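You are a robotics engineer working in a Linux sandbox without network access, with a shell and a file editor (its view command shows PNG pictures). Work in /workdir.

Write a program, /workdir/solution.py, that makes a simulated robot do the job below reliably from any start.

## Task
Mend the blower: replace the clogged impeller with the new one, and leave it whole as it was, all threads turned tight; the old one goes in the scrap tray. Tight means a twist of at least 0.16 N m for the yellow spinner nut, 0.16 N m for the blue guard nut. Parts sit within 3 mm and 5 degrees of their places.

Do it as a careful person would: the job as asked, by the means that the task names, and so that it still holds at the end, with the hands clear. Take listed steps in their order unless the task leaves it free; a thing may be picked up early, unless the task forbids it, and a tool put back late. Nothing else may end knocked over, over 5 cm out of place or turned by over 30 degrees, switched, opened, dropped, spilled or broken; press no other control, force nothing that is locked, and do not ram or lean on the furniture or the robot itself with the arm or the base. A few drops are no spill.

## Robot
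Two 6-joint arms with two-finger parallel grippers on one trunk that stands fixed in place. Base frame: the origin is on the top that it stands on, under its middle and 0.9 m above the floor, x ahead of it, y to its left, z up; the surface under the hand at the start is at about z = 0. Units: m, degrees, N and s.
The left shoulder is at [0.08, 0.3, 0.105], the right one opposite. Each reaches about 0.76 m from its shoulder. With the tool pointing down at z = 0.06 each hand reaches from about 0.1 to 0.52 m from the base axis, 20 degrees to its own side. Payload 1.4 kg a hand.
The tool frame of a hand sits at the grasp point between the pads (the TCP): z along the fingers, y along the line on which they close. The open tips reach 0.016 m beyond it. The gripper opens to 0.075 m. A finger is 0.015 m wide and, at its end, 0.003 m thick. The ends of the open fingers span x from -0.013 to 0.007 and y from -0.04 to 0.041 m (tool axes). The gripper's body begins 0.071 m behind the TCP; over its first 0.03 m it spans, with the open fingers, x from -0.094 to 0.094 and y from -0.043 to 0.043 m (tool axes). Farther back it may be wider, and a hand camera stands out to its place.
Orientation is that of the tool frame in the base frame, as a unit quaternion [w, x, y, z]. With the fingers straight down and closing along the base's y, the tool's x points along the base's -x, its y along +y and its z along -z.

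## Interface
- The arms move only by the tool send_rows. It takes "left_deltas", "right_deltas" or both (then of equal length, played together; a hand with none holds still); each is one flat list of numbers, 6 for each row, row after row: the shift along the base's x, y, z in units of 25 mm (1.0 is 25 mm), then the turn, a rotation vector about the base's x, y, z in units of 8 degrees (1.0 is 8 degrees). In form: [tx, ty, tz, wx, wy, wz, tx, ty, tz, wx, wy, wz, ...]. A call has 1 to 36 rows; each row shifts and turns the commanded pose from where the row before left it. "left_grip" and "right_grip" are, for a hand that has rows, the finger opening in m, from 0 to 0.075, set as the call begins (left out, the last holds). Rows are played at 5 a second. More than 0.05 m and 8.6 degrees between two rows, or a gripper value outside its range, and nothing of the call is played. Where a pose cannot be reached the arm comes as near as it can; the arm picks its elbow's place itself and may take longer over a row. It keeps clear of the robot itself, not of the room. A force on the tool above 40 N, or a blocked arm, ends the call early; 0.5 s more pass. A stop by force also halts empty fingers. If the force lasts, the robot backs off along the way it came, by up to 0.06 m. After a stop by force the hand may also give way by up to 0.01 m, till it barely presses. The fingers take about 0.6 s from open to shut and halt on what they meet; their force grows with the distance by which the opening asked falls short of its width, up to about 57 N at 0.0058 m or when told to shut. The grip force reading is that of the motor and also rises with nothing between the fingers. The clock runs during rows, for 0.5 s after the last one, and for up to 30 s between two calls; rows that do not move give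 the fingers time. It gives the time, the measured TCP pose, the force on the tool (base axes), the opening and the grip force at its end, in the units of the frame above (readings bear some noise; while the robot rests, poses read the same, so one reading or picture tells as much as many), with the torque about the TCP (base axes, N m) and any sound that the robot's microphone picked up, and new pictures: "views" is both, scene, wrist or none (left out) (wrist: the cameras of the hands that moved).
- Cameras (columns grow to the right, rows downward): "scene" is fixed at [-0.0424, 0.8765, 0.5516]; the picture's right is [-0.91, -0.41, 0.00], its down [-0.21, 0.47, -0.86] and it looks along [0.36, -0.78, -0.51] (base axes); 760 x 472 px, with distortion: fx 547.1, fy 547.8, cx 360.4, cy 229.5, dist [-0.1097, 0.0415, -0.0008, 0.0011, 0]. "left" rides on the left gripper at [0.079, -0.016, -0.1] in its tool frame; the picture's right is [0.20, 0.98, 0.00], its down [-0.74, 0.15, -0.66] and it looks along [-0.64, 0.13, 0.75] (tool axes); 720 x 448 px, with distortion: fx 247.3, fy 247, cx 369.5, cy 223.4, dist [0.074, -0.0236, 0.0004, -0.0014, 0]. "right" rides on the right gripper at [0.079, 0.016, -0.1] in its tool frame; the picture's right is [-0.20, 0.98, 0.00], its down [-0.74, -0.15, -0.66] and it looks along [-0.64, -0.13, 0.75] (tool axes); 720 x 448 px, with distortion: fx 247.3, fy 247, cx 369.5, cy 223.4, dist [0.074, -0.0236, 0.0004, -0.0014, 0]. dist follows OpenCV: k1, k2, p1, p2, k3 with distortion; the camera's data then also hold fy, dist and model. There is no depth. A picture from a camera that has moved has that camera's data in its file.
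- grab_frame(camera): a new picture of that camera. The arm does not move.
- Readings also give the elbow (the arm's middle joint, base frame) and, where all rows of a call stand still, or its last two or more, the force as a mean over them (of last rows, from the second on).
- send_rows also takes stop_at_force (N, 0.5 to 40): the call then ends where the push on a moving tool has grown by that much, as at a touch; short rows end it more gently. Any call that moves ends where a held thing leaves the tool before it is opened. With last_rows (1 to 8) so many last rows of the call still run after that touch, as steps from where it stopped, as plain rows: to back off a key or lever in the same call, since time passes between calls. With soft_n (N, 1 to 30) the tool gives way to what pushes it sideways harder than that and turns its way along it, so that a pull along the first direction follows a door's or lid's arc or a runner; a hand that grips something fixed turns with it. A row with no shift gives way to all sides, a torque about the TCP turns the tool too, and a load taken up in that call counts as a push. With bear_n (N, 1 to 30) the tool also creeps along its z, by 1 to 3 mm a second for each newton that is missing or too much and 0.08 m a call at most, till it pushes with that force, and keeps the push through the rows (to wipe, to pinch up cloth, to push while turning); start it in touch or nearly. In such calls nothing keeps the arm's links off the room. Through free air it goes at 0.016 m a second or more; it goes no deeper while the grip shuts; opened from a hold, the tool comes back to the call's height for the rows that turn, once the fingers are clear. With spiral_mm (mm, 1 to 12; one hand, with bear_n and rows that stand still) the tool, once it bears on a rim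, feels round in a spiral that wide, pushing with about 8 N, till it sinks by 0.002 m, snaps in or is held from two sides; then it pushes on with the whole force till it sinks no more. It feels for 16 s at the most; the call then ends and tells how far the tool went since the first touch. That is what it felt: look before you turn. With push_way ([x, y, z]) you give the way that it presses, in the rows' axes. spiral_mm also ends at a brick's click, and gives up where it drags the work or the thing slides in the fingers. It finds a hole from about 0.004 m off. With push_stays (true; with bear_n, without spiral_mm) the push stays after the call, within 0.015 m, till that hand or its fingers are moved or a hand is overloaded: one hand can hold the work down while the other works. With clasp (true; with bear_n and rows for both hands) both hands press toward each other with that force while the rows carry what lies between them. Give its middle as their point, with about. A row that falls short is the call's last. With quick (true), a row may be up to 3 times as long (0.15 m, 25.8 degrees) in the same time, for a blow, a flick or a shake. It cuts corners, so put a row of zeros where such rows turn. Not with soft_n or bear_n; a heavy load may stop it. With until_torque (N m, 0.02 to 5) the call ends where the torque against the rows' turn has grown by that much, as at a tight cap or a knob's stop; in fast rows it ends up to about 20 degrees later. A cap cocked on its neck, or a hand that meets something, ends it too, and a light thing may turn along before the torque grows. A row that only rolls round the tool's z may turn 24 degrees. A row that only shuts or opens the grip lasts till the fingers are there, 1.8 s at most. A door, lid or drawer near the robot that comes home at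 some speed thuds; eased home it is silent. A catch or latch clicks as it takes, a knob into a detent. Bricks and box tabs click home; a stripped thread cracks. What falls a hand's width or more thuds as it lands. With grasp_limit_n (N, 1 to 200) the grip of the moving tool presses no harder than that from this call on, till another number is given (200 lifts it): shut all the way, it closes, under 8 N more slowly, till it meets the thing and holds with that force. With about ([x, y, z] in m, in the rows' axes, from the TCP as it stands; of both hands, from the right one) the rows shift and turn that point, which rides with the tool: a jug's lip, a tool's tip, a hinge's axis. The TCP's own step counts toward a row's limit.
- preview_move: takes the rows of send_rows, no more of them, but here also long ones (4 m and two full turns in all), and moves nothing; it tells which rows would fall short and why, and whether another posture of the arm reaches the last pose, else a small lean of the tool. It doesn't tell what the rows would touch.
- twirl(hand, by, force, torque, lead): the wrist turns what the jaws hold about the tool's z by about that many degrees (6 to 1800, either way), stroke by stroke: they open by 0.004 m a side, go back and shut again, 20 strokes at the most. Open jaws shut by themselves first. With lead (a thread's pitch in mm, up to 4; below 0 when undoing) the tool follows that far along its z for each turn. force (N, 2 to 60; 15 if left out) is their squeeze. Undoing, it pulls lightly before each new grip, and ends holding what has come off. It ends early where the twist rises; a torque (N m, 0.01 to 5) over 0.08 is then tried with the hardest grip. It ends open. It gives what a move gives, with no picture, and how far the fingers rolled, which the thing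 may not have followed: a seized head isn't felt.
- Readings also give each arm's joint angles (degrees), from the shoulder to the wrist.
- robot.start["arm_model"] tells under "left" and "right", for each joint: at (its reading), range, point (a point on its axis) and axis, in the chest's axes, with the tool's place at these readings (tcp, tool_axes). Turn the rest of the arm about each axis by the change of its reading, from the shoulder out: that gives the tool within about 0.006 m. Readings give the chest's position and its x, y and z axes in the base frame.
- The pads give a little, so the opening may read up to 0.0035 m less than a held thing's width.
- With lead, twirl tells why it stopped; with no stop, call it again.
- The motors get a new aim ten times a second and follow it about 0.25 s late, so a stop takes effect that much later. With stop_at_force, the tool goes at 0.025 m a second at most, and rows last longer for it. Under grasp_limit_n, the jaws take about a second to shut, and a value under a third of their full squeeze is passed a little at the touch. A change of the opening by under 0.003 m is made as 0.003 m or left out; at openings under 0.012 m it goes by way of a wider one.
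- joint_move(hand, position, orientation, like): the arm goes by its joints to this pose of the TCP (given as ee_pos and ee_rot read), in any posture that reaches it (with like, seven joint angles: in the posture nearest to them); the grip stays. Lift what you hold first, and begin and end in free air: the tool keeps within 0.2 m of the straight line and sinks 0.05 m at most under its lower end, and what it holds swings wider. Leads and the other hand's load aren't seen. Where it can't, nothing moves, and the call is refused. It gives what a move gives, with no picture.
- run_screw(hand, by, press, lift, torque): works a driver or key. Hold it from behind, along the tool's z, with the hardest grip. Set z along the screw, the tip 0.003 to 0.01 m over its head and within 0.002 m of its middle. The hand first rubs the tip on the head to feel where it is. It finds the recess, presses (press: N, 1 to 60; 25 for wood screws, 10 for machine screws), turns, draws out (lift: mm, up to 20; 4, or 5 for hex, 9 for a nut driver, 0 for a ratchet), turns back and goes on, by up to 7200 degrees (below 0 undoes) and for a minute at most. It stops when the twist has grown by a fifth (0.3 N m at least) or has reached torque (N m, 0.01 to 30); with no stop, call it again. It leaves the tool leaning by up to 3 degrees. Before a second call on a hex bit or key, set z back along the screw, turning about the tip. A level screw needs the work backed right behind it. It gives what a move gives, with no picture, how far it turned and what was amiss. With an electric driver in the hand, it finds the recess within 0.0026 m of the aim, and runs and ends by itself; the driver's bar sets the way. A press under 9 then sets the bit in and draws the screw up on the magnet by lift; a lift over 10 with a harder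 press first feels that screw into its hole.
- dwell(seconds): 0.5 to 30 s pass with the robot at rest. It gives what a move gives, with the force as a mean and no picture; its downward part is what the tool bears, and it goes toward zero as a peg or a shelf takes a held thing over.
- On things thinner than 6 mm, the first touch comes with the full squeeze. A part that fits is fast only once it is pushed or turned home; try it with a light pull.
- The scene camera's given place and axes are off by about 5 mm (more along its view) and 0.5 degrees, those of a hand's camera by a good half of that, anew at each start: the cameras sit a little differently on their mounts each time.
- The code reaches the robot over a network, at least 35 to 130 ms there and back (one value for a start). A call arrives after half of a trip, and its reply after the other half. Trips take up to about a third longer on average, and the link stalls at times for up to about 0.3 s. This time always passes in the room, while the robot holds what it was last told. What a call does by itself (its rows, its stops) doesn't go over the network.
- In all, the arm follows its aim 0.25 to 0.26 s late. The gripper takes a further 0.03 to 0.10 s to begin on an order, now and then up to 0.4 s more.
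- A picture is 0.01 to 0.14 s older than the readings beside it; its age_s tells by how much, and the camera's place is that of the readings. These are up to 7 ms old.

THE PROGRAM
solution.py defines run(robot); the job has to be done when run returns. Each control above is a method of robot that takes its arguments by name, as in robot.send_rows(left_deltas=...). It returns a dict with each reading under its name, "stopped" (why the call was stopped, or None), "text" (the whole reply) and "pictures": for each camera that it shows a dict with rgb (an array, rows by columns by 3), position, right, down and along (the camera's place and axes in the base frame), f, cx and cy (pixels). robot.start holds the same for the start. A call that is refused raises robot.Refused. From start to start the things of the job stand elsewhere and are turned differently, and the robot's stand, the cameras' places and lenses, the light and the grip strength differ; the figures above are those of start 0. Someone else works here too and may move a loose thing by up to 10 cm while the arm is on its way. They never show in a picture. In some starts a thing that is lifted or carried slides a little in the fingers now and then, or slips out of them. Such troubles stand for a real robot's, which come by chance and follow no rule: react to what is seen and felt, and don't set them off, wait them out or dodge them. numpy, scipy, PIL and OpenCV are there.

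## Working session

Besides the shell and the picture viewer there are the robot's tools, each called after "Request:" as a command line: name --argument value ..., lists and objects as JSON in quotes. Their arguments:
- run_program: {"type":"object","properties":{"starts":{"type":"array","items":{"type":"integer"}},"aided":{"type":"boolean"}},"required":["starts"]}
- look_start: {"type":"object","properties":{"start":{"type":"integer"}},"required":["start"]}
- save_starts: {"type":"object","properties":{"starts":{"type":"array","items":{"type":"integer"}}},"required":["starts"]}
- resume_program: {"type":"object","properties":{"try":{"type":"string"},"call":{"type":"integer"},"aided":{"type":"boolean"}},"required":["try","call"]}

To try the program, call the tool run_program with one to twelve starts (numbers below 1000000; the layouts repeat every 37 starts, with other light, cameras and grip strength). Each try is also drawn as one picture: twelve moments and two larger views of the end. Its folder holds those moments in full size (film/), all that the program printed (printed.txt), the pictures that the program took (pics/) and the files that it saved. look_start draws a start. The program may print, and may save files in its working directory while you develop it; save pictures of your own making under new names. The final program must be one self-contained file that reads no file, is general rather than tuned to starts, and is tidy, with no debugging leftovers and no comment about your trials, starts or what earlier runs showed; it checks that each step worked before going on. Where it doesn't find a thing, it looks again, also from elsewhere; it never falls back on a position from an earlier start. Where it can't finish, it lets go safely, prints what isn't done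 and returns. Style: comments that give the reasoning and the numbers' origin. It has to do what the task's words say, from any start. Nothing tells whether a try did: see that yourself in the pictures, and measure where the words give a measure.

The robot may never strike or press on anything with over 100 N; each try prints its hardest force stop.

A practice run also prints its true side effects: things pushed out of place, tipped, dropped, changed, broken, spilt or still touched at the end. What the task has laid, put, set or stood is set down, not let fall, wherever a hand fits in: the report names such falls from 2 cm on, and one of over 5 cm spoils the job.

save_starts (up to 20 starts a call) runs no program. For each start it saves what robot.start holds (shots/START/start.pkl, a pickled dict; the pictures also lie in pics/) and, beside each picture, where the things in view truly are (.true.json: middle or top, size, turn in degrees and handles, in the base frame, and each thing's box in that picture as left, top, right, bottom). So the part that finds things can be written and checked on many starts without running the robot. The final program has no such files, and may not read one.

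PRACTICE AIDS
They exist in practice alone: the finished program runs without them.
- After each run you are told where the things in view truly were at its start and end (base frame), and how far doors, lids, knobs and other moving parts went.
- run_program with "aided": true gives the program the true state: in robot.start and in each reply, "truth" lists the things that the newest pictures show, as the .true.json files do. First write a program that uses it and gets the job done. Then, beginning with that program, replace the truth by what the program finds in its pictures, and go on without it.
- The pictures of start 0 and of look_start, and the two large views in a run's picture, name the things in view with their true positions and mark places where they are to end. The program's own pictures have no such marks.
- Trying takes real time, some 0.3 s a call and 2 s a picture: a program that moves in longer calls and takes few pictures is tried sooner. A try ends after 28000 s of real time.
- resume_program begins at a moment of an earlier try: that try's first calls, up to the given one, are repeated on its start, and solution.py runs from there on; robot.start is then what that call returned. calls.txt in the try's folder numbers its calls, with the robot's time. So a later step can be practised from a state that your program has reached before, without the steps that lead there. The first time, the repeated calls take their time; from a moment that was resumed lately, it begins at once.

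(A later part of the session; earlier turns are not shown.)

```bash
cd /workdir/dev; cat p3_arm.py
```

```text
# ---------------------------------------------------------------- the arms

GRIP = frame((0, 0, .008))      # the middle of the pads' ends, in the tool frame; all poses here are of this point
JOINTS = [0, 1, 3, 4, 5, 6]     # the third of the seven listed joints is a dummy
TRAVEL = .20                    # with the grip at this height, what it holds clears the blower by 0.03 m


class Setback(Exception):
    """A step went wrong in a way that a fresh start at it may mend."""


class Chain:
    """The arm as its motors believe it to be."""

    def __init__(self, model, chest):
        self.home, self.limits = np.array(model['at'])[JOINTS], np.array(model['range'])[JOINTS]
        self.points = np.array(model['point'])[JOINTS] + chest
        self.axes = np.array(model['axis'])[JOINTS]
        self.axes /= np.linalg.norm(self.axes, axis=1)[:, None]
        self.tool = frame(np.add(model['tcp'], chest), Rotation.from_matrix(np.array(model['tool_axes']).T).as_matrix())

    def fk(self, q, with_jacobian=False):
        R, t, P, A = np.eye(3), np.zeros(3), [], []
        for point, axis, angle in zip(self.points, self.axes, q - self.home):
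            P.append(R @ point + t)
            A.append(R @ axis)
            R = R @ rot(axis * angle)
            t = P[-1] - R @ point
        T = frame(t, R) @ self.tool
        return (T, np.vstack([np.cross(A, T[:3, 3] - P).T, np.transpose(A)])) if with_jacobian else T

    def bearing(self, p):
        return np.degrees(np.arctan2(p[1] - self.points[0, 1], p[0] - self.points[0, 0]))

    def ik(self, T, q=None):
        if q is None:       # elbow up, hand down
            az = self.bearing(T[:3, 3])
            q = np.array([az * self.axes[0, 2], 15, 90, 75, 90, wrap(heading(T) - az) * self.axes[5, 2]])
        for _ in range(25):
            now, J = self.fk(q, True)
            e = gap(T, now)
            e[3:] = np.radians(e[3:])
            if np.abs(e).max() < 2e-5:
                return q
            dq = np.degrees(np.linalg.solve(J.T @ J + 1e-6 * np.eye(6), J.T @ e))
            q = q + dq * min(1, 20 / np.abs(dq).max())
        return None


class Arm:
    """One arm, moved in true coordinates.

    The readings come from the motors, whose zeros are off by degrees. `errors` holds the six joint
    offsets, a shift of the whole arm and the camera's slip on its mount; Survey learns them.
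    """
    PRIOR = np.array([.8, .8, 1.8, 3.5, 1.5, 1.7] + [.0035] * 3 + [.0025] * 3 + [.3] * 3)

    def __init__(self, robot, side):
        self.robot, self.side = robot, side
        self.chain = Chain(robot.start['arm_model'][side], np.array(robot.start['chest position']))
        self.foot = self.chain.points[0, :2]
        self.errors = np.zeros(15)
        self.bias = np.zeros(6)         # what the command needs beyond the aim to overcome sag and friction
        self.load = None                # the part in the fingers
        self.gripped = self.held = None     # its frame in that of the grip: as it was taken, and as last seen
        self.mount = None
        self.note(robot.start)
        self.mount = inv(self.tcp) @ Picture(robot.start['pictures'][side]).T
        self.note(robot.start)
        self.sent, self.aim = self.tcp, self.q

    def note(self, reply):
        r = {k[len(self.side) + 1:]: v for k, v in reply.items() if k.startswith(self.side + '_')}
        self.reply, self.picture = reply, None
        self.tcp = frame(r['ee_pos'], Rotation.from_quat(np.roll(r['ee_rot'], -1)).as_matrix())
        self.width, self.squeeze = r['gripper_width'], r['gripper_force']
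        self.force, self.moment = np.array(r.get('mean force', r['wrist_force'])), np.array(r['moment'])
        if self.mount is not None and self.side in reply.get('pictures', {}):
            self.picture = Picture(reply['pictures'][self.side])
            self.tcp = self.picture.T @ inv(self.mount)     # the camera's axes come with more digits
        coarse = np.array(r['joint angles'])[JOINTS]
        fine = self.chain.ik(self.tcp, coarse)
        self.q = coarse if fine is None else fine

    def shift(self, errors):
        # The offsets leave the hand's place nearly right in the starting posture and grow from there.
        return errors[6:9] + self.chain.tool[:3, 3] - self.chain.fk(self.chain.home + errors[:6])[:3, 3]

    def true_tool(self, q, errors):
        return frame(self.shift(errors)) @ self.chain.fk(q + errors[:6])

    def lens(self, errors=None):
        """The camera in the tool frame."""
        return nudge(self.mount, (self.errors if errors is None else errors)[9:])

    def camera(self, errors=None):
        errors = self.errors if errors is None else errors
        return self.true_tool(self.q, errors) @ self.lens(errors)

    def pose(self, q=None):
        return self.true_tool(self.q if q is None else q, self.errors) @ GRIP

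    def solve(self, T, margin=3., near=None):
        """Motor angles that put the grip truly at T, or None."""
        offsets = self.errors[:6]
        q = self.chain.ik(frame(-self.shift(self.errors)) @ T @ inv(GRIP), None if near is None else near + offsets)
        if q is None:
            return None
        q = q - offsets
        both = np.array([q, q + offsets])       # the limits bind the reading, the hard stops the true joint
        room = min((both - self.chain.limits[:, 0]).min(), (self.chain.limits[:, 1] - both).min())
        return q if room > margin and q[2] > 35 else None      # a nearly straight elbow is weak and inexact

    def eased(self, T, margin=4.):
        """T tipped outward, or rolled back, by as little as brings it within reach: the wrist bends by 88 degrees at most."""
        for _ in range(40):
            if self.solve(T, margin) is not None:
                return T
            q = self.chain.ik(T @ inv(GRIP))
            if q is not None and abs(q[5]) + abs(self.errors[5]) > self.chain.limits[5, 1] - margin - 2:
                T = min((T @ level(0, 0, a) for a in (-2.5, 2.5)), key=lambda T: abs(self.chain.ik(T @ inv(GRIP), q)[5]))
            else:
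                az = np.radians(self.chain.bearing(T[:3, 3]) if q is None else q[0] * self.chain.axes[0, 2])
                T = nudge(T, [0, 0, 0, 2.5 * np.sin(az), -2.5 * np.cos(az), 0])
        raise Setback('a place is out of reach')

    def facing(self, p, turn=0., lean=0.):
        """A downward pose at p, turned by `turn` from the arm's own plane."""
        return self.eased(downward(p, self.chain.bearing(p) + turn, lean))

    def send(self, angles, grip=None, wait=0, still=0, look=False, **options):
        """Plays one row for each set of motor angles, with `wait` rows at rest before and `still` after."""
        rows = [np.zeros(6)] * wait
        for q in angles:
            T = self.chain.fk(np.clip(q + self.bias, *(self.chain.limits + [.7, -.7]).T))
            rows.append(gap(T, self.sent) / ([.025] * 3 + [8.] * 3))
            self.sent, self.aim = T, q
        rows += [np.zeros(6)] * still
        for start in range(0, len(rows), 36):
            args = {self.side + '_deltas': np.ravel(rows[start:start + 36]).tolist(), **options}
            if grip is not None:
                args[self.side + '_grip'] = float(grip)
            if look and start + 36 >= len(rows):
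                args['views'] = 'wrist'
            self.note(self.robot.send_rows(**args))
            cut = bool(self.reply['stopped']) or 'out of reach' in self.reply['text']
            if cut or 'bear_n' in options:       # the robot goes on from where the hand now is
                self.sent, self.aim = self.tcp, self.q - self.bias
            if self.load and self.width < self.load.width - .008:
                lost, self.load = self.load, None
                lost.lose()
                raise Setback(f'the {lost.name} left the fingers')
            if cut:
                return False
        return True

    def steps(self, way, step, turn):
        """Angles along way(0..1), eased at both ends, in rows of at most `step` m and `turn` degrees."""
        n = 1
        while True:
            t = np.arange(1, n + 1) / n
            qs = [way(s) for s in t - .5 * np.sin(2 * np.pi * t) / (2 * np.pi)]
            if any(q is None for q in qs):
                raise Setback('a pose on the way is out of reach')
            Ts = [self.sent] + [self.chain.fk(q + self.bias) for q in qs]
            d = np.array([gap(b, a) for a, b in zip(Ts, Ts[1:])])
            size = np.c_[np.linalg.norm(d[:, :3], axis=1) / step, np.linalg.norm(d[:, 3:], axis=1) / turn]
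            if size.max() <= 1:
                return qs
            if n > 150:
                raise Setback('the way has a jump')
            n = max(n + 1, int(n * min(size.max(), 4)))

    def catch_up(self):
        """Takes what was last commanded as the aim, so that a way can begin there without a jump."""
        q = self.chain.ik(self.sent, self.aim + self.bias)
        self.aim = self.aim if q is None else q - self.bias

    def line(self, T, step=.03, turn=7.5, **options):
        self.catch_up()
        T0 = self.pose(self.aim)
        d = gap(T, T0)
        return self.send(self.steps(lambda s: self.solve(nudge(T0, d * s), -3., self.aim), step, turn), **options)

    def swing(self, T, step=.045, turn=8., **options):
        """Goes to T evenly in every joint."""
        self.bias = np.zeros(6)
        self.catch_up()
        q0, q1 = self.aim, self.solve(T, 0.)
        if q1 is None:
            raise Setback('a pose is out of reach')
        return self.send(self.steps(lambda s: q0 + (q1 - q0) * s, step, turn), **options)

    def raised(self, T):
        return self.eased(lifted(T, max(0., TRAVEL - T[2, 3])))

    def travel(self, T, grip=None, **options):
        """Goes to T over the top of things."""
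        here = self.pose()
        legs = [(self.line, T)]
        if norm(T[:2, 3] - here[:2, 3]) > .02 or abs(wrap(heading(T) - heading(here))) > 20:
            legs = [(self.line, self.raised(here))] * bool(here[2, 3] < TRAVEL - .015)
            legs += [(self.swing, self.raised(T)), (self.line, T)] if T[2, 3] < TRAVEL - .03 else [(self.swing, T)]
        for move, goal in legs:
            if not move(goal, step=.04, **(dict(options, grip=grip) if goal is T else {})):
                raise Setback('the way was blocked')

    def miss(self):
        d = gap(self.pose(self.aim), self.pose())
        return norm(d[:3]), norm(d[3:])

    def settle(self, within=.001, tries=3, **options):
        """In free air: adds what the soft joints fall short by to the command until the hand is there.

        The hand comes to rest with a scatter of about 0.7 mm, so a small miss is made up only in part.
        """
        for _ in range(tries):
            metres, degrees = self.miss()
            if metres < within and degrees < 700 * within:
                break
            self.bias = np.clip(self.bias + (.9 if metres > .002 else .6) * (self.aim - self.q), -2.5, 2.5)
            self.send([self.aim], **options)

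    def look(self, past_load=True):
        """The picture from where the hand is, with the hand and, if so wished, what it holds blanked out."""
        if self.picture is None:
            self.send([], still=1, look=True)
        self.picture.clear[:] = 1
        hide_hand(self.picture, self.side, self.width, self.lens())
        for body in solids(self.load.model) if self.load and past_load else []:
            self.picture.hide(apply(GRIP @ self.held, body), self.lens())
        return self.picture


class Survey:
    """Kalman filter over both arms' errors and the places (x, y, yaw, z) of the blower and of one loose part."""
    BLOWER, LOOSE = np.arange(30, 34), np.arange(34, 38)
    PLAY = spread(.0005, .15)       # play in the joints, which differs from picture to picture
    STEPS = np.array([.01] * 6 + [1e-5] * 6 + [.01] * 3 + [1e-5, 1e-5, .01, 1e-5])

    def __init__(self, arms):
        self.x = np.zeros(38)
        self.P = np.diag(np.r_[Arm.PRIOR, Arm.PRIOR, np.zeros(8)] ** 2)
        self.own = {arm.side: np.arange(15) + 15 * i for i, arm in enumerate(arms)}
        self.arms = arms

    def expect(self, slot, place, metres, degrees, height=0.):
        self.x[slot] = *place[:2, 3], heading(place), place[2, 3]
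        self.P[slot, :] = self.P[:, slot] = 0
        self.loosen(slot, metres, degrees, height)

    def loosen(self, slot, metres, degrees, height=0.):
        self.P[slot, slot] += np.square([metres, metres, degrees, height])

    def where(self, slot):
        return level(*self.x[slot])

    def predict(self, arm, slot):
        """The view as a function of the state, the part of the state that it needs, and its value and spread."""
        i = np.r_[self.own[arm.side], slot]

        def view(x):
            return inv(level(*x[15:])) @ arm.camera(x[:15])

        T, J = jacobian(view, self.x[i], self.STEPS)
        return view, i, T, J @ self.P[np.ix_(i, i)] @ J.T + self.PLAY

    def absorb(self, view, i, T, H, noise):
        """Takes in that a picture showed view(x[i]) to be T, with the information H."""
        x0, P = self.x[i], self.P[np.ix_(i, i)]
        x = x0
        for _ in range(3):
            Tx, J = jacobian(view, x, self.STEPS[:len(i)])
            W = np.linalg.inv(J @ P @ J.T + noise)
            step = self.P[:, i] @ J.T @ W @ (gap(T, Tx) + J @ (x - x0))
            x = x0 + step[i]
        C = self.P[:, i] @ J.T
        self.P = self.P - C @ (W - W @ np.linalg.solve(W + H, W)) @ C.T
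        self.x = self.x + step
        for arm in self.arms:
            arm.errors = self.x[self.own[arm.side]]

    def observe(self, arm, model, slot, search=0, start=None):
        """Fits the model in the arm's picture; returns the camera's pose in the model's frame, or None."""
        pic, joints = arm.look(), self.own[arm.side][:6]
        self.P[joints, joints] += .03 ** 2      # sag makes the offsets drift with the posture
        view, i, T0, S = self.predict(arm, slot)
        T, H, share, met = fit_view(pic, model, T0, S, search, start)
        d = gap(T, T0)
        self.last = share, met, d @ np.linalg.solve(S, d), d
        if share < .5 or met < min(30, len(model) / 8) or d @ np.linalg.solve(S, d) > 60:
            return None
        self.absorb(view, i, T, H, self.PLAY)
        return T

    def observe_fingers(self, arm):
        """The camera sits up to 5 mm off its given place; the fingers in its picture tell where."""
        pic, i, noise = arm.look(), self.own[arm.side], spread(.0005, .1)
        pic.clear[:] = 1
        T0, J = jacobian(arm.lens, self.x[i], self.STEPS[:15])
        T, H, share, met = fit_view(pic, finger_model(arm.side, arm.width), T0, J @ self.P[np.ix_(i, i)] @ J.T + noise, 20)
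        self.last = share, met, 0, gap(T, T0)
        if share > .72:
            self.absorb(arm.lens, i, T, H, noise)
        return share > .72
```

```bash
cd /workdir/dev; sed -n 1,430p p4_job.py
```

```text
# ---------------------------------------------------------------- the job

class Thing:
    def __init__(self, name, model, footprint, colour=None, symmetry=0):
        self.name, self.model, self.colour = name, model, colour
        self.footprint = np.array(footprint)    # discs (x, y, radius) that it covers
        self.symmetry = symmetry                # the least turn that leaves it looking the same; 0 if round
        self.place = None
        self.fitted = False                     # it is on the blower
        self.astray = False                     # it fell, and may lie anywhere and any way up


class Part(Thing):
    """A thing with a seat on the blower. It is gripped on its axis, `height` above its underside."""

    def __init__(self, seat, entry, height, width, *thing, **looks):
        super().__init__(*thing, **looks)
        self.seat, self.height, self.width = seat, height, width
        self.entry = entry          # height of its underside where it meets the stud or shaft
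        self.rise = 0.              # how far a nut stands above its seat

    def lose(self):
        self.astray, self.fitted, self.place, self.rise = True, False, None, 0.


def hand_points():
    """The hand's underside in the grip's frame: body, camera, wrist, and the fingers' slanted backs."""
    x, y = np.meshgrid(np.linspace(-.094, .1, 20), np.linspace(-.045, .045, 10))
    camera = [np.linspace((.1, -.03, z), (.1, .03, z), 5) for z in (-.1, -.125)]
    wrist = [circle(.045, z, 20) for z in np.arange(-.1, -.24, -.02)]
    backs = [np.linspace((-.03, side, -.02), (-.06, side, -.052), 5) for side in (-.024, .024)]
    return np.vstack([np.c_[x.ravel(), y.ravel(), np.full(x.size, -.079)], *camera, *wrist, *backs])


HAND = hand_points()
OPEN = .042         # leaves 8 mm beside a nut, knob or hub, and still fits into the impeller
TIPS = apply(inv(GRIP), fingers('right', OPEN)[:, :5].reshape(-1, 3))
TRAY_FLOOR = .004
THREAD = .006       # a nut comes off after six turns
TWIST = .4          # N m as read: the 0.16 asked for, twice over, and 0.05 for the wrist's friction
ROLL = 38           # the most that the hand can lean with its fingers on the counter
# Later tries at a stud go round it, in case the pictures mislead: first along the camera's view, where they are least sure.
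OFFSETS = [(0, 0), (0, 0), (.0013, 0), (-.0013, 0), (0, .001), (0, -.001)]


def grasp(part, lean):
    """The grip in the part's frame."""
    return downward((0, 0, part.height), 0, lean)


def levelled(place, z):
    return level(*place[:2, 3], heading(place), z)


class Job:
    def __init__(self, robot):
        self.arms = [Arm(robot, 'left'), Arm(robot, 'right')]
        self.failures = Setback, robot.Refused
        self.survey = Survey(self.arms)
        self.bare = np.zeros(GRID.shape[:2], bool)
        self.blower = Thing('blower', None, [(0, 0, .115), (.05, .06, .06)], symmetry=360)
        self.tray = Thing('scrap tray', TRAY, [(0, 0, .1)], 'red', 90)
        nut, wheel = (.0135, .024), (.030, .024)
        self.blue = [Part(level(x, 0, 0, .1205), STUD_TOP, *nut, 'blue nut', NUT, [(0, 0, .013)], 'blue') for x in (-STUD, STUD)]
        self.yellow = Part(level(0, 0, 0, FLOOR + HUB), SHAFT_TOP, *nut, 'yellow nut', NUT, [(0, 0, .013)], 'yellow')
        self.guard = Part(level(0, 0, 0, RIM), STUD_TOP, .017, .026, 'guard', GUARD,
                          [(0, 0, .087), (-STUD, 0, .014), (STUD, 0, .014)], symmetry=180)
        self.old = Part(level(0, 0, 0, FLOOR), SHAFT_TOP, *wheel, 'clogged impeller', IMPELLER, [(0, 0, .052)], 'brown')
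        self.new = Part(level(0, 0, 0, FLOOR), SHAFT_TOP, *wheel, 'new impeller', IMPELLER, [(0, 0, .052)])
        self.parts = [*self.blue, self.guard, self.yellow, self.old, self.new]
        for part in self.parts:
            part.fitted = part is not self.new
        self.guard_spot = None      # kept free for the guard, which needs most room
        self.guard_yaw = None       # the way round that it came off
        self.anchor = None          # where the blower stood when the work on a nut began

    # ------------------------------------------------------------ seeing

    def seat(self, part):
        return self.survey.where(Survey.BLOWER) @ lifted(part.seat, part.rise)

    def place(self, thing):
        return self.seat(thing) if thing.fitted else thing.place

    def model(self, thing):
        if thing is not self.blower:
            return thing.model
        closed = self.guard.fitted
        shown = [p for p in self.parts if p.fitted and (p.seat[2, 3] >= RIM) == closed]
        return np.vstack([OUTLET if closed else HOUSING] + [placed(p.model, lifted(p.seat, p.rise)) for p in shown])

    def guesses(self, thing, z):
        """Rough places for a thing that stands at the height z."""
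        pic, eye = self.arm.look(), self.arm.camera()
        if thing.model is NUT:
            found = colour_matches(pic, eye, thing.colour, z + .01, .014, False)
        else:
            found = shape_matches(pic, eye, self.model(thing), z, np.arange(0, thing.symmetry + 1, 30))
        return [level(x, y, yaw, z) for x, y, yaw, _ in found]

    def spot(self, thing):
        """Where in the present picture the thing stands, if it is there at all, and how well it shows."""
        arm, survey, model = self.arm, self.survey, self.model(thing)
        pic, eye = arm.look(), arm.camera()
        if thing is self.tray:
            found = colour_matches(pic, eye, 'red', .025, .08, True)
            return (level(*found[0][:3]), found[0][3]) if found and found[0][3] > .2 else (None, 0)
        best = None, 0
        for guess in self.guesses(thing, 0.):
            survey.expect(Survey.LOOSE, guess, .01, 8 * bool(thing.symmetry), .003)
            *_, T, S = survey.predict(arm, Survey.LOOSE)
            T, _, share, met = fit_view(pic, model, T, S, 30 if thing.symmetry else 8)
            for _ in range(2 * bool(thing.symmetry)):       # the rings have given its middle; now try every turn
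                T, _, share, met = fit_view(pic, model, best_turn(pic, model, T, thing.symmetry), spread(.005, 2), 26 * (share < .5))
            if share > .6 and met > max(best[1], len(model) / 8) and self.is_it(thing, eye @ inv(T)):
                best = eye @ inv(T), met
                if share > .75:
                    break
        return best

    def spot_astray(self, part):
        """The pose of a part that fell: on the counter or in or on the blower, a nut also upside down or on its side."""
        pic, eye = self.arm.look(), self.arm.camera()
        lies, loose = [np.eye(4)], (.015, [10, 10, 5])
        if part.model is NUT:
            on_side = frame((-.01, 0, .013), rot((0, 90, 0)))
            lies, loose = lies + [FLIP] + [level(0, 0, a) @ on_side for a in range(0, 360, 20)], (.003, [3, 3, 10])
        best = None, 0
        for z in 0., FLOOR, FLOOR + HUB, RIM + .004:
            for guess in self.guesses(part, z):
                if z and norm(gap(guess, self.blower.place)[:2]) > .115:
                    continue
                for lie in lies:
                    place, share, met = fit_pose(pic, part.model, guess @ lie, eye, [.006, .006, loose[0]], loose[1],
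                                                 8 if part.model is NUT else 30)
                    if part.symmetry:
                        place = eye @ inv(best_turn(pic, part.model, inv(place) @ eye, part.symmetry))
                    place, share, met = fit_pose(pic, part.model, place, eye, .002, 3)
                    if share > .6 and met * share > max(best[1], len(part.model) / 12) and self.is_it(part, place):
                        best = place, met * share
        return best[0]

    def is_it(self, thing, place):
        """Tells a part from its twin: impellers by their colour, blue nuts by where the other one is."""
        if thing.model is IMPELLER:
            pic = self.arm.look()
            u = pic.project(apply(place, circle(.047, .052, 40)), self.arm.camera())
            u = u[pic.shows(u)].astype(int)
            return len(u) > 0 and (np.median(tint(pic, 'brown')[u[:, 1], u[:, 0]]) > .5) == (thing.colour == 'brown')
        twins = [self.place(p) for p in self.blue if p is not thing and thing in self.blue]
        return all(twin is None or norm(gap(twin, place)[:2]) > .02 for twin in twins)

    def watch(self, thing, afresh=False):
        """Updates a thing's place from the present picture; False if it isn't in it."""
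        arm, survey, thing = self.arm, self.survey, self.blower if thing.fitted else thing
        slot = Survey.BLOWER if thing is self.blower else Survey.LOOSE
        if thing is self.tray or thing.astray:
            place = self.spot_astray(thing) if thing.astray else self.spot(thing)[0]
            thing.place = thing.place if place is None else place
            return place is not None
        if thing.place is not None and not afresh:
            if thing is self.blower:
                survey.loosen(slot, .001, .4)       # it stands loose and shifts under the work
            else:
                survey.expect(slot, thing.place, .005, 3, .0005)
            if survey.observe(arm, self.model(thing), slot, 20) is not None:
                thing.place = survey.where(slot)
                return True
        place, _ = self.spot(thing)
        if place is None:
            return False
        survey.expect(slot, levelled(place, 0.), .03, 4)
        if survey.observe(arm, self.model(thing), slot, start=inv(place) @ arm.camera()) is None:
            if thing is self.blower and thing.place is not None:
                survey.expect(slot, thing.place, .003, 1)
            return False
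        thing.place = survey.where(slot)
        return True

    def lookouts(self, arm):
        """Poses that between them show all that the arm can reach: bearing and turn, both counted outward."""
        out = np.sign(arm.foot[1])
        for bearing, turn in (-20, -70), (10, 80), (65, 80), (70, -80), (-55, -35), (-20, 70), (-55, -90), (115, -80):
            p = apply(level(*arm.foot, out * bearing), (.28, 0, TRAVEL))
            yield arm.facing(p, out * turn)

    def rest(self, arm):
        arm.travel(arm.facing(apply(level(*arm.foot, 75 * np.sign(arm.foot[1])), (.26, 0, TRAVEL))))

    def use(self, arm):
        if arm is not self.arm:
            self.rest(self.arm)
            self.arm = arm

    def search(self, thing):
        """Looks for a thing: round the hand, round the blower, then from all round, with the other arm as well."""
        first = self.arm
        near = [first.pose()] + [self.blower.place] * (self.blower.place is not None)
        views = [(first, first.facing(np.r_[T[:2, 3], TRAVEL], turn)) for T in near for turn in (0, 80, -80)]
        views += [(arm, T) for arm in sorted(self.arms, key=lambda a: a is not first) for T in self.lookouts(arm)]
        for arm, T in views:
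            self.use(arm)
            arm.travel(T, grip=None if arm.load else OPEN, still=1, look=True)
            if self.watch(thing):
                return self.use(first)
        self.use(first)
        raise Setback(f'the {thing.name} is nowhere to be seen')

    def see_held(self):
        """Measures how the part lies in the fingers; it may have slid since the last look."""
        arm = self.arm
        pic, model, eye = arm.look(past_load=False), arm.load.model, inv(GRIP) @ arm.lens()
        # The pads fix it across their faces. Along them it is known as well as the aim was, unless its
        # weight has made it slide down or pivot.
        held, share, met = fit_pose(pic, model, arm.gripped, eye, [.001, .0006, .001], [.8, 1.5, 1])
        for search in (10, 30) if share < .62 else ():
            slid, *fit = fit_pose(pic, model, arm.gripped, eye, [.002, .0006, .005], [.8, 6, 1], search)
            if fit[0] > .62 and fit[1] > 1.25 * met:
                arm.gripped, held, (share, met) = slid, slid, fit
        self.survey.last = share, met, 0, gap(held, arm.held)
        if share > .55:
            arm.held = held

    def is_seated(self, part, place):
        """Whether a part seen at `place` is on its shaft or studs; a nut may be anywhere on its thread."""
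        seat = self.survey.where(Survey.BLOWER) @ part.seat
        off, askew = gap(place, seat), abs(wrap(heading(place) - heading(seat), 180)) * bool(part.symmetry)
        return norm(off[:2]) < .004 and max(tilt(place), askew) < 6 and abs(off[2]) < (.011 if part.model is NUT else .005)

    def is_scrapped(self, part):
        """Whether it is the old impeller and stands in the tray, which has 0.025 m to spare on each side of it."""
        if part is not self.old or part.place is None:
            return False
        return np.abs((inv(self.tray.place) @ part.place)[:2, 3]).max() < .035 and part.place[2, 3] < .015

    # ------------------------------------------------------------ planning

    def things(self, but=None):
        return [t for t in [self.blower, self.tray, *self.parts] if t is not but and self.place(t) is not None]

    def room(self, P, but):
        """How near the points P come to any known thing or to the robot, all taken as solid down to the counter."""
        tops = [apply(self.place(t), (HOUSING if t is self.blower else t.model)[:, :3]) for t in self.things(but)]
        tops = np.vstack(tops + [circle(.065, .2, 30) + [*foot, 0] for foot in (*[a.foot for a in self.arms], (0, 0))])
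        return np.hypot(cdist(P[:, :2], tops[:, :2]), (P[:, 2:] - tops[:, 2]).clip(0)).min()

    def can(self, T, headroom=.02):
        """Whether the hand can be at T, and above it, without touching anything."""
        arm, P = self.arm, apply(T, HAND)
        return (arm.solve(T, 4.) is not None and arm.solve(lifted(T, headroom)) is not None
                and P[:, 2].min() > .011 and self.room(P, arm.load) > .012)

    def yaws(self, place, hold, headroom=.02):
        """The yaws, handiest first, at which the hand can hold a part at `place`; `hold` is the grip in its frame."""
        ahead = self.arm.chain.bearing(place[:3, 3]) - heading(hold)
        for turn in 0, 20, -20, 40, -40, 60, -60, 80, -80, 100, -100:
            if self.can(turned(place, ahead + turn) @ hold, headroom):
                yield ahead + turn

    def leans(self, part, *places):
        """The leans at which the part can be held at each of the places, which come with the headroom needed."""
        for lean in range(5, 41, 5):
            if all(next(self.yaws(place, grasp(part, lean), headroom), None) is not None for place, headroom in places):
                yield lean

    def sweep(self, nut, hold):
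        """The yaws between which the hand can swing round a nut, up to the end of its thread."""
        place = self.survey.where(Survey.BLOWER) @ lifted(nut.seat, .01)
        ahead, ends = self.arm.chain.bearing(place[:3, 3]) - heading(hold), []
        for way in -6, 6:
            yaw, q = ahead, self.arm.solve(turned(place, ahead) @ hold, 4.)
            while q is not None and abs(yaw - ahead) < 130:
                q = self.arm.solve(turned(place, yaw + way) @ hold, 4., q)
                yaw += way * (q is not None)
            ends.append(yaw)
        return ends

    def nut_lean(self, nut):
        """The least lean that gives long strokes; far from the shoulder an upright hand has none."""
        return max(range(0, 26, 5), key=lambda lean: min(np.ptp(self.sweep(nut, grasp(nut, lean - 3))), 190) - .5 * lean)

    def free_spots(self, part, *holds):
        """Places on the bare counter at which a part can be held in each of these ways, the handiest first."""
        free = self.bare.astype(np.uint8)
        taken = [(t.footprint, self.place(t)) for t in self.things(part)]
        if self.guard_spot is not None and self.guard.fitted and part is not self.guard:
            taken.append((self.guard.footprint, self.guard_spot))
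        for discs, place in taken:
            for x, y, r in discs:
                cv2.circle(free, cell(apply(place, (x, y, 0))), int(r / CELL) + 2, 0, -1)
        room = cv2.distanceTransform(free, cv2.DIST_L2, 5) * CELL
        spare = room - part.footprint[0, 2] - (.025 if part.model is NUT else 0)        # room for the fingers
        reach = np.linalg.norm(GRID - self.arm.foot, axis=2)
        cost = np.linalg.norm(GRID - self.blower.place[:2, 3], axis=2) + 2 * np.abs(reach - .3) - 20 * spare.clip(None, .015)
        cost = np.where((spare > -.004) & (reach > .2) & (reach < .45), cost, np.inf)[::3, ::3]
        for i in np.argsort(cost, axis=None)[:min(300, np.isfinite(cost).sum())]:
            spot = level(*GRID[::3, ::3].reshape(-1, 2)[i])
            for place in (turned(spot, yaw) for yaw in self.yaws(spot, holds[0])):
                if (all(room[cell(apply(place, (x, y, 0)))[::-1]] > r - .004 for x, y, r in part.footprint[1:])
                        and all(self.can(place @ hold) for hold in holds[1:])):
                    yield place
                    break

    # ------------------------------------------------------------ handling

    def approach(self, part, choose):
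        """Brings the open fingers round a part, by sight. choose(place) gives the pose to grip it in."""
        arm = self.arm
        for _ in range(5):
            if self.place(part) is None:
                self.search(part)
            for height in .06, .022:        # the last look is late, as the part may be moved meanwhile
                before = self.place(part)
                arm.travel(arm.eased(lifted(choose(before), height)), grip=OPEN, still=1, look=True)
                if not self.watch(part):
                    self.search(part)
                    break
                now = self.place(part)
                if norm(gap(now, before)[:3]) > .012 or now[:3, 2] @ before[:3, 2] < .9:
                    break
            else:
                T = choose(now)
                if norm(gap(T, arm.pose())[3:]) > 15:
                    arm.travel(arm.eased(lifted(T, .04)))
                if not arm.line(T, step=.012):
                    raise Setback(f'the fingers met something on the way to the {part.name}')
                arm.settle()
                return
        raise Setback(f'the {part.name} could not be approached')

    def holding(self, part):
        """Notes that the shut fingers have the part."""
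        arm = self.arm
        if abs(arm.width - part.width) > .005:
            part.lose()
            arm.send([], grip=OPEN, still=1)
            raise Setback(f'the fingers missed the {part.name}')
        place = self.place(part)
        arm.held = inv(arm.pose()) @ (place if part.symmetry or part.astray else turned(place, heading(arm.pose())))
        arm.held[1, 3] -= apply(arm.held, (0, 0, part.height))[1]       # the fingers centre it
        arm.load, arm.gripped = part, arm.held

    def pick(self, part, choose):
        self.approach(part, choose)
        self.arm.send([], grip=0., still=1)
        self.holding(part)
        self.lift(part)

    def take(self, part, lean, suits=lambda T: True):
        """Picks a part up at the given lean, unless the hand has it already."""
        def choose(place):
            for yaw in self.yaws(place, grasp(part, lean)) if lean is not None else []:
                if suits(turned(place, yaw) @ grasp(part, lean)):
                    return turned(place, yaw) @ grasp(part, lean)
            part.astray = not part.fitted       # so it will be moved to a better place first
            raise Setback(f'there is no way to grip the {part.name}')

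        if self.arm.load is not part:
            self.pick(part, choose)

    def lift(self, part):
        """Draws the gripped part straight up until it is clear of the studs or the shaft."""
        arm = self.arm
        T, up = arm.pose(arm.aim), .025
        if part.fitted:
            for z in np.arange(.01, part.entry - part.seat[2, 3] + .01, .01):
                arm.line(lifted(T, z), step=.006, still=1)
                if arm.force[2] < -10:      # the blower weighs about 13 N and would come along
                    arm.line(T)
                    raise Setback(f'the {part.name} does not come off')
            up = STUD_TOP + .008 - part.seat[2, 3]
        part.fitted, part.place = False, None
        arm.line(arm.eased(lifted(T, up)), step=.015, still=1, look=True)
        self.see_held()

    def lower(self, bottom, step=.0015):
        """Lowers the held part, plumb, until it meets something or its origin is at `bottom`; True if it met."""
        arm = self.arm
        T, drift = arm.pose(arm.aim), np.zeros(6)
        while (arm.pose() @ arm.held)[2, 3] > bottom:
            T, before = lifted(T, -step), arm.pose()[2, 3]
            if not arm.line(nudge(T, drift), still=1):
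                return True
            # Joint friction alone reads as up to some 5 N, but then the hand still follows.
            stalled = before - arm.pose()[2, 3] < .6 * step
            if arm.force[2] > (6.5 if stalled else 10) or arm.pose()[2, 3] - T[2, 3] > .008:
                return True
            drift = np.clip(drift + .4 * gap(T, arm.pose()) * [1, 1, 0, 1, 1, 1], *np.outer([-1, 1], [.002] * 3 + [1.] * 3))
        return False

    def let_go(self):
        """Takes the pressure off, opens and rises out of the way."""
        arm = self.arm
        arm.load = None
        arm.catch_up()
        T = arm.pose(arm.aim)
        T[2, 3] = arm.pose()[2, 3]
        arm.line(T)
        arm.send([], grip=OPEN, still=1)
        arm.line(arm.eased(lifted(T, .02), 0.), step=.015)
        arm.line(arm.eased(lifted(T, .06)), still=1, look=True)

    def put_down(self, part, place):
        arm = self.arm
        arm.line(arm.eased(lifted(place, .007) @ inv(arm.held)), step=.015)
        if not self.lower(place[2, 3] - .015, .002):
            raise Setback(f'there is nothing under the {part.name}')
        part.place = arm.pose() @ arm.held
        if not part.astray:
            part.place = levelled(part.place, place[2, 3])
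        self.let_go()

    def free_spot(self, part, *holds):
        """Brings the held part over a free place and makes sure that nothing has been put there."""
        arm = self.arm
        for tries_left in 2, 1, 0:
            place = next(self.free_spots(part, *holds), None)
            if place is None:
                break
            arm.travel(arm.raised(place @ holds[0]), still=1, look=True)
            bare, seen = bare_counter(arm.look(), arm.camera())
            under = np.linalg.norm(GRID - place[:2, 3], axis=2) < part.footprint[0, 2] + .01
            if (under & seen & ~bare).sum() < .4 * under.sum() or not tries_left:
                return place
            self.bare &= ~(under & seen & ~bare)
        raise Setback(f'there is no room on the counter for the {part.name}')
```

```bash
cd /workdir/dev; sed -n 431,860p p4_job.py
```

```text
    def park(self, part):
        arm = self.arm
        place = self.free_spot(part, inv(arm.held))
        arm.travel(arm.eased(lifted(place, .04) @ inv(arm.held)), still=1, look=True)
        self.see_held()
        part.astray = False
        self.put_down(part, place)
        self.watch(part)

    def line_up(self, part, yaw, offset):
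        """Brings the held part to just above its stud or shaft, by sight."""
        arm = self.arm

        def goal(height):
            seat = self.survey.where(Survey.BLOWER) @ part.seat
            aside = apply(level(0, 0, yaw(seat) + heading(inv(arm.held))), (*offset, 0))
            return level(*seat[:2, 3] + aside[:2], yaw(seat), part.entry + height)

        for height in .025, .006, .004, .004:
            T = goal(height) @ inv(arm.held)
            arm.travel(arm.eased(T) if height > .01 else T)
            arm.settle(.002 if height > .01 else .001, 2)
            seen = self.watch(self.blower)
            self.see_held()
            miss = gap(arm.pose() @ arm.held, goal(height))
            if not seen:
                self.search(self.blower)
            if not seen or norm(miss[:2]) > .015:
                raise Setback('the blower is not where it was')
            if height < .01 and norm(miss[:2]) + np.radians(abs(miss[5])) * STUD * bool(part.symmetry) < .0012:
                break
        arm.line(goal(.0025) @ inv(arm.held))

    def slide_on(self, part, yaw):
        """Lowers the held guard or impeller over its studs or shaft."""
        arm, seat = self.arm, part.seat[2, 3]
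        for offset in OFFSETS:
            self.line_up(part, yaw, offset)
            met = self.lower(part.entry - .005) or self.lower(seat + .007, .005) or self.lower(seat - .008)
            self.see_held()
            if met and (arm.pose() @ arm.held)[2, 3] < seat + .003:
                part.fitted = True
                self.let_go()
                self.watch(self.blower)
                place, share, _ = fit_pose(arm.look(), part.model, self.seat(part), arm.camera(), .002, 2)
                if share > .5 and self.is_seated(part, place):
                    return
                part.lose()
                raise Setback(f'the {part.name} is not seen on its seat')
            arm.line(lifted(arm.pose(), part.entry + .004 - (arm.pose() @ arm.held)[2, 3]), step=.006)
        self.park(part)     # to grip it anew
        raise Setback(f'the {part.name} does not go on')

    # ------------------------------------------------------------ parts that fell

    def any_grip(self, part, place):
        """A pose in which to grip a part however it lies."""
        if tilt(place) < 45:
            holds = [grasp(part, lean) for lean in (5, 20, 35, -10)]
            grips = (turned(place, yaw) @ hold for hold in holds for yaw in self.yaws(place, hold))
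        else:
            # Across the nut's wheel, leaning so that the hand has the longest way to turn it upright.
            # Leaning fingertips reach 0.011 m below the grip.
            middle = apply(place, (0, 0, .01))
            middle[2] = apply(place, NUT[:, :3])[:, 2].min() + .0125
            ahead, top = self.arm.chain.bearing(middle), np.degrees(np.arctan2(place[1, 2], place[0, 2]))
            ways = [(top, 1), (top + 180, -1)]
            if tilt(place) > 135:
                ways = [(ahead + turn, way) for turn in (60, -60, 80, -80, 30, -30, 0) for way in (1, -1)]
            grips = (downward(middle, yaw, -way * lean) for lean in np.linspace(ROLL, -20, 7) for yaw, way in ways)
        for T in grips:
            if self.can(T) and self.room(apply(T, TIPS), part) > .003:
                return T
        raise Setback(f'there is no way to grip the {part.name}')

    def roll(self, nut):
        """Sets a held nut down as nearly upright as the hand can lean: from its head on its side, from there on its foot."""
        arm = self.arm
        lean = min(range(-ROLL, ROLL + 1, 2), key=lambda lean: tilt(downward((0, 0, 0), 0, lean) @ arm.held))
        height = -apply(downward((0, 0, 0), 0, lean) @ arm.held, NUT[:, :3])[:, 2].min()
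        hold, next_hold = downward((0, 0, max(height, .0125)), 0, lean), downward((0, 0, .0125), 0, -lean)
        place = self.free_spot(nut, hold, next_hold)
        self.put_down(nut, place @ hold @ arm.held)

    def retrieve(self, part):
        """Finds a part that fell and puts it upright on a free place, unless it fell where it belongs."""
        arm = self.arm
        for _ in range(6):
            if arm.load is not part:
                if part.place is None:
                    self.search(part)
                views = [arm.facing(part.place[:3, 3] + (0, 0, up), turn) for up in (.08, .12, .2) for turn in (0, 60, -60)]
                arm.travel(next(filter(self.can, views), views[-1]), grip=OPEN, still=1, look=True)
                if not self.watch(part):
                    part.place = None
                    continue
                if self.is_seated(part, part.place):
                    part.astray, part.fitted = False, True
                    if part.model is NUT:       # there is no telling how well it is on its thread
                        part.rise = np.clip(part.place[2, 3] - part.seat[2, 3] + .002, 0, THREAD)
                        self.take_off(part)
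                    return
                if self.is_scrapped(part):
                    part.astray, part.place = False, levelled(part.place, TRAY_FLOOR)
                    return
                self.pick(part, lambda place: self.any_grip(part, place))
            if part.model is not NUT or -arm.held[2, 2] > np.cos(np.radians(ROLL)):
                return self.park(part)
            self.roll(part)
        raise Setback(f'the {part.name} cannot be put upright')

    # ------------------------------------------------------------ nuts

    def yaw(self, T, hold):
        """The yaw of a hand pose on the scale of sweep()."""
        ahead = self.arm.chain.bearing(T[:3, 3]) - heading(hold)
        return ahead + wrap(heading(T @ inv(hold)) - ahead)

    def axle(self, nut):
        """What the hand swings round. Each grip drags the blower a little: aim 0.5 mm back toward where it stood."""
        place = self.seat(nut)
        back = (self.anchor @ nut.seat)[:2, 3] - place[:2, 3]
        return frame((*back * min(.25, .0005 / (norm(back) + 1e-9)), 0)) @ place

    def stroke(self, nut, hold, end, shut=True, rate=22., **options):
        """Swings the hand round the nut's axis to the yaw `end`; a shut hand follows the thread's pitch."""
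        arm, place, climb = self.arm, self.axle(nut), shut * PITCH / 360
        arm.bias = np.zeros(6)      # the friction that it made up for now pulls the other way
        arm.catch_up()
        start, angles = self.yaw(arm.pose(arm.aim), hold), [arm.aim]
        for yaw in np.linspace(start, end, int(np.ceil(abs(end - start) / rate)) + 1)[1:]:
            angles.append(arm.solve(lifted(turned(place, yaw), climb * (yaw - start)) @ hold, -8., angles[-1]))
            if angles[-1] is None:
                raise Setback(f'the hand cannot swing round the {nut.name}')
        done = arm.send(angles[1:], grip=0. if shut else OPEN, quick=bool(rate > 7), **options)
        nut.rise += climb * (self.yaw(arm.pose(), hold) - start)
        return done

    def regrip(self, nut, hold, end):
        """Opens, swings back and centres on the nut again."""
        arm = self.arm
        arm.load = None
        self.stroke(nut, hold, end, shut=False, wait=2, look=True)
        # Rows add up with a small creep; in free air the hand shows where the command has really got to.
        arm.sent = frame(.3 * gap(arm.tcp, arm.sent)[:3]) @ arm.sent
        self.watch(self.blower)
        T = turned(self.axle(nut), end) @ hold
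        miss = norm(gap(T, arm.pose())[:3])
        if miss > .01:
            raise Setback('the blower has been moved')
        if miss > .0014:
            arm.aim = arm.solve(T, -8., arm.aim)
            arm.settle(.0014, 2)

    def is_free(self, nut):
        """Tries a light pull. A nut that is still on its thread takes the blower along, which shows in the pictures."""
        arm, model = self.arm, self.model(self.blower)
        model = model[np.hypot(*(model[:, :2] - nut.seat[:2, 3]).T) > .0135]
        eye = inv(GRIP) @ arm.lens()

        def seen(grip):     # the grip in the blower's frame
            T0, J = jacobian(lambda x: nudge(grip, x) @ eye, np.zeros(6), [1e-5] * 3 + [.01] * 3)
            return fit_view(arm.look(), model, T0, J @ spread([.001, .001, .003], [1., 1., .5]) @ J.T + spread(.0001, .03))[0] @ inv(eye)

        arm.look()
        T, low = arm.pose(arm.aim), seen(inv(self.survey.where(Survey.BLOWER)) @ arm.pose())
        T[2, 3] = arm.pose()[2, 3]
        for pull in .002, .004, .006, .008:
            arm.line(lifted(T, pull), still=1, look=True)
            risen = seen(lifted(low, pull / 3))[2, 3] - low[2, 3]
            self.pull = risen, arm.pose()[2, 3] - T[2, 3]
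            if risen > .0025:
                return True
            if risen < .001 and arm.force[2] < -6:
                break
        arm.line(T)
        return False

    def unscrew(self, nut):
        """Turns a nut off and lifts it. It is tried before each release near the end, as a free nut would fall."""
        arm = self.arm
        hold = grasp(nut, self.nut_lean(nut))
        first, last = self.sweep(nut, hold)
        self.approach(nut, lambda place: turned(place, first) @ hold)
        self.anchor = self.blower.place
        while nut.rise < 2 * THREAD:
            self.stroke(nut, hold, last, wait=2, look=bool(nut.rise > THREAD - .001))
            self.holding(nut)
            if nut.rise > THREAD - .0004 and self.is_free(nut):
                # Up, and back to the middle of the swing, where the arm has most room to rise.
                T = arm.eased(lifted(turned(self.seat(nut), (first + last) / 2), .016) @ hold)
                nut.fitted, nut.place, nut.rise = False, None, 0.
                arm.line(T, still=1, look=True)
                return self.see_held()
            self.regrip(nut, hold, first)
        raise Setback(f'the {nut.name} does not come off')

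    def start_thread(self, nut):
        """Presses the held nut lightly on its thread, turns it as far as the wrist goes and tries whether it holds."""
        arm = self.arm
        for offset in OFFSETS:
            first, last = self.sweep(nut, inv(arm.held))
            self.line_up(nut, lambda seat: last, offset)
            self.anchor = self.blower.place
            if not self.lower(nut.entry - .008):
                raise Setback(f'the {nut.name} missed its thread')
            self.watch(self.blower)
            self.see_held()
            nut.rise = (arm.pose(arm.aim) @ arm.held)[2, 3] - nut.seat[2, 3] + .001
            hold = inv(arm.held)
            self.stroke(nut, hold, last - 42, rate=7.)
            self.stroke(nut, hold, first, rate=15., look=True)
            nut.rise = THREAD - PITCH * (last - first) / 360
            if not self.is_free(nut):
                nut.fitted = True
                return
            nut.rise = 0.
        self.park(nut)      # to grip it anew
        raise Setback(f'the {nut.name} does not take its thread')

    def tighten(self, nut, hold, first):
        """Turns on in small steps; True once the twist has reached TWIST. It grows by about 0.01 N m a degree."""
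        arm, twists = self.arm, [0.]
        for yaw in np.arange(self.yaw(arm.pose(), hold) - 4, first, -4):
            self.stroke(nut, hold, yaw, rate=7., still=1)
            twists.append(arm.moment[2])
            if np.mean(twists[-2:]) > TWIST:
                return True
            if len(twists) > 6 and max(twists) < .15:       # it was only friction that stopped the stroke
                break
        return False

    # ------------------------------------------------------------ the steps; each can be begun again after a setback

    def get_bearings(self):
        """Finds the blower and learns the nearer arm's errors on it."""
        survey = self.survey
        for arm in self.arms:       # straight up first: the hands start as low as the blower's top
            arm.line(arm.raised(arm.pose()), still=1, look=True)
            survey.observe_fingers(arm)
        for arm in self.arms:
            self.use(arm)
            arm.travel(next(self.lookouts(arm)), still=1, look=True)
            survey.observe_fingers(arm)
            if self.watch(self.blower):
                break
        else:
            self.search(self.blower)
        arm = min(self.arms, key=lambda a: norm(a.foot - self.blower.place[:2, 3]))
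        self.use(arm)
        self.rest(self.arms[arm is self.arms[0]])
        # Seen from all round, the guard shows up each joint's offset.
        for turn, shift in (-80, 0), (0, .04), (0, -.02), (80, 0):
            p = apply(turned(self.blower.place, arm.chain.bearing(self.blower.place[:3, 3])), (shift, 0, .185))
            arm.travel(arm.facing(p, turn * np.sign(arm.foot[1])), still=1, look=True)
            survey.observe_fingers(arm)
            if survey.observe(arm, self.model(self.blower), Survey.BLOWER, 30) is None and not self.watch(self.blower):
                self.search(self.blower)
            self.blower.place = survey.where(Survey.BLOWER)

    def look_round(self):
        """Finds the new impeller, the tray and room for the parts before anything is taken apart."""
        arm, shown = self.arm, {self.new: 0, self.tray: 0}
        for n, T in enumerate(list(self.lookouts(arm))[1:]):
            arm.travel(T, still=1, look=True)
            self.bare |= bare_counter(arm.look(), arm.camera())[0]
            for thing in shown:
                place, score = self.spot(thing)
                if score > shown[thing]:
                    thing.place, shown[thing] = levelled(place, 0.), score
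            if n >= 2:
                self.guard_spot = next(self.free_spots(self.guard, grasp(self.guard, 10)), None)
                if self.guard_spot is not None and shown[self.new] and shown[self.tray] > .4:
                    break
        for thing in shown:
            if thing.place is None:
                self.search(thing)

    def take_off(self, nut):
        if nut.fitted:
            self.unscrew(nut)
        if self.arm.load is nut:
            self.park(nut)

    def take_guard(self):
        arm, guard = self.arm, self.guard
        if guard.fitted:
            self.guard_yaw = heading(self.seat(guard))
            self.take(guard, next(self.leans(guard, (self.seat(guard), .025)), None))
        if arm.load is guard:
            self.park(guard)
        # Closed, the blower looks much the same from either end; open, it shows which way round it stands.
        arm.travel(arm.facing(np.r_[self.blower.place[:2, 3], .17]), still=1, look=True)
        if not self.watch(self.blower, afresh=True):
            self.search(self.blower)

    def scrap_old(self):
        arm, old = self.arm, self.old
        if arm.load is not old and self.is_scrapped(old):
            return
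        if arm.load is not old:
            # If the tray is too far for a level impeller, the steepest lean comes nearest to that.
            leans = list(self.leans(old, (self.place(old), .05))) or [None]
            level_there = [lean for lean in self.leans(old, (self.tray.place, 0.)) if lean >= 15 and lean in leans]
            self.take(old, level_there[0] if level_there else leans[-1])
        for _ in range(4):
            before = self.tray.place
            yaw = next(self.yaws(before, inv(arm.held), 0), arm.chain.bearing(before[:3, 3]))
            arm.travel(arm.eased(lifted(turned(before, yaw), .06) @ inv(arm.held)), still=1, look=True)
            self.see_held()
            if not self.watch(self.tray):
                self.search(self.tray)
            elif norm(gap(self.tray.place, before)[:2]) < .012:
                break
        else:
            raise Setback('the scrap tray cannot be made out')
        self.put_down(old, lifted(turned(self.tray.place, yaw), TRAY_FLOOR))
        if not (self.watch(old) and self.is_scrapped(old)):
            old.astray = True       # a closer look will tell
            self.retrieve(old)
            if not self.is_scrapped(old):
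                raise Setback('the clogged impeller did not stay in the tray')

    def fit_new(self):
        arm, new = self.arm, self.new
        if not new.fitted:
            if arm.load is not new:
                self.take(new, next(self.leans(new, (new.place, .02), (self.seat(new), .05)), None))
            yaw = next(self.yaws(self.seat(new), inv(arm.held), .05), None)
            if yaw is None:
                self.park(new)
                raise Setback('the new impeller has to be gripped anew')
            self.slide_on(new, lambda seat: yaw)

    def fit_guard(self):
        arm, guard = self.arm, self.guard

        def yaw(seat):      # it goes back the way round that it came off
            return self.guard_yaw + wrap(heading(seat) - self.guard_yaw, 180)

        if not guard.fitted:
            seat = turned(self.seat(guard), yaw(self.seat(guard)))
            if arm.load is not guard:
                self.take(guard, next(self.leans(guard, (seat, .025), (guard.place, .02)), None),
                          lambda T: self.can(seat @ inv(guard.place) @ T))
            self.slide_on(guard, yaw)

    def screw_on(self, nut):
        arm, lean = self.arm, self.nut_lean(nut)
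        hold = grasp(nut, lean)
        if nut.fitted:
            self.approach(nut, lambda place: turned(place, self.sweep(nut, hold)[0]) @ hold)
            self.anchor = self.blower.place
        else:
            self.take(nut, lean)
            self.start_thread(nut)
        first, last = self.sweep(nut, hold)
        while nut.rise > -THREAD / 2:
            self.regrip(nut, hold, last)
            # A torque stop comes a quarter of a second late, so the last turns are slow.
            free = self.stroke(nut, hold, first, rate=7. if nut.rise < .0015 else 22., wait=2, until_torque=.1)
            self.holding(nut)
            if not free and self.tighten(nut, hold, first):
                break
        self.let_go()
        if not -THREAD / 2 < nut.rise < .002:       # it never came tight, or jammed on the way
            nut.lose()
            raise Setback(f'the {nut.name} did not run down its thread')
        nut.rise = 0.

    def steps(self):
        one, other = self.blue
        return [('find the blower', self.get_bearings),
                ('find the new impeller and the scrap tray', self.look_round),
                ('take off the first guard nut', lambda: self.take_off(one)),
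                ('take off the second guard nut', lambda: self.take_off(other)),
                ('take off the guard', self.take_guard),
                ('take off the spinner nut', lambda: self.take_off(self.yellow)),
                ('put the clogged impeller in the scrap tray', self.scrap_old),
                ('fit the new impeller', self.fit_new),
                ('screw the spinner nut on tight', lambda: self.screw_on(self.yellow)),
                ('fit the guard', self.fit_guard),
                ('screw the first guard nut on tight', lambda: self.screw_on(one)),
                ('screw the second guard nut on tight', lambda: self.screw_on(other)),
                ('take the hands clear', lambda: self.rest(self.arm))]

    def back_off(self):
        """After a setback: lets go of what is on the blower, keeps hold of anything else, and rises."""
        arm = self.arm
        if arm.load is None or arm.load.fitted:
            arm.load = None
            arm.send([], grip=OPEN, still=1)
        arm.line(arm.raised(arm.pose()), step=.02)

    def attempt(self, step):
        """Does a step, going at it again after each setback; False if it can't be done."""
        for tries in range(6):
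            try:
                if tries:
                    self.back_off()
                for part in self.parts:
                    if part.astray:
                        self.retrieve(part)
                step()
                return True
            except self.failures as why:
                print('Setback:', why)
        return False

    def give_up(self):
        """Sets down what the hand still has and takes the hand clear."""
        for act in self.back_off, lambda: self.arm.load and self.park(self.arm.load), lambda: self.rest(self.arm):
            try:
                act()
            except self.failures as why:
                print('Setback:', why)


def run(robot):
    job = Job(robot)
    steps = job.steps()
    while steps and job.attempt(steps[0][1]):
        print('Done:', steps.pop(0)[0])
    if steps:
        job.give_up()
        print('Not done:', '; '.join(what for what, _ in steps))
```

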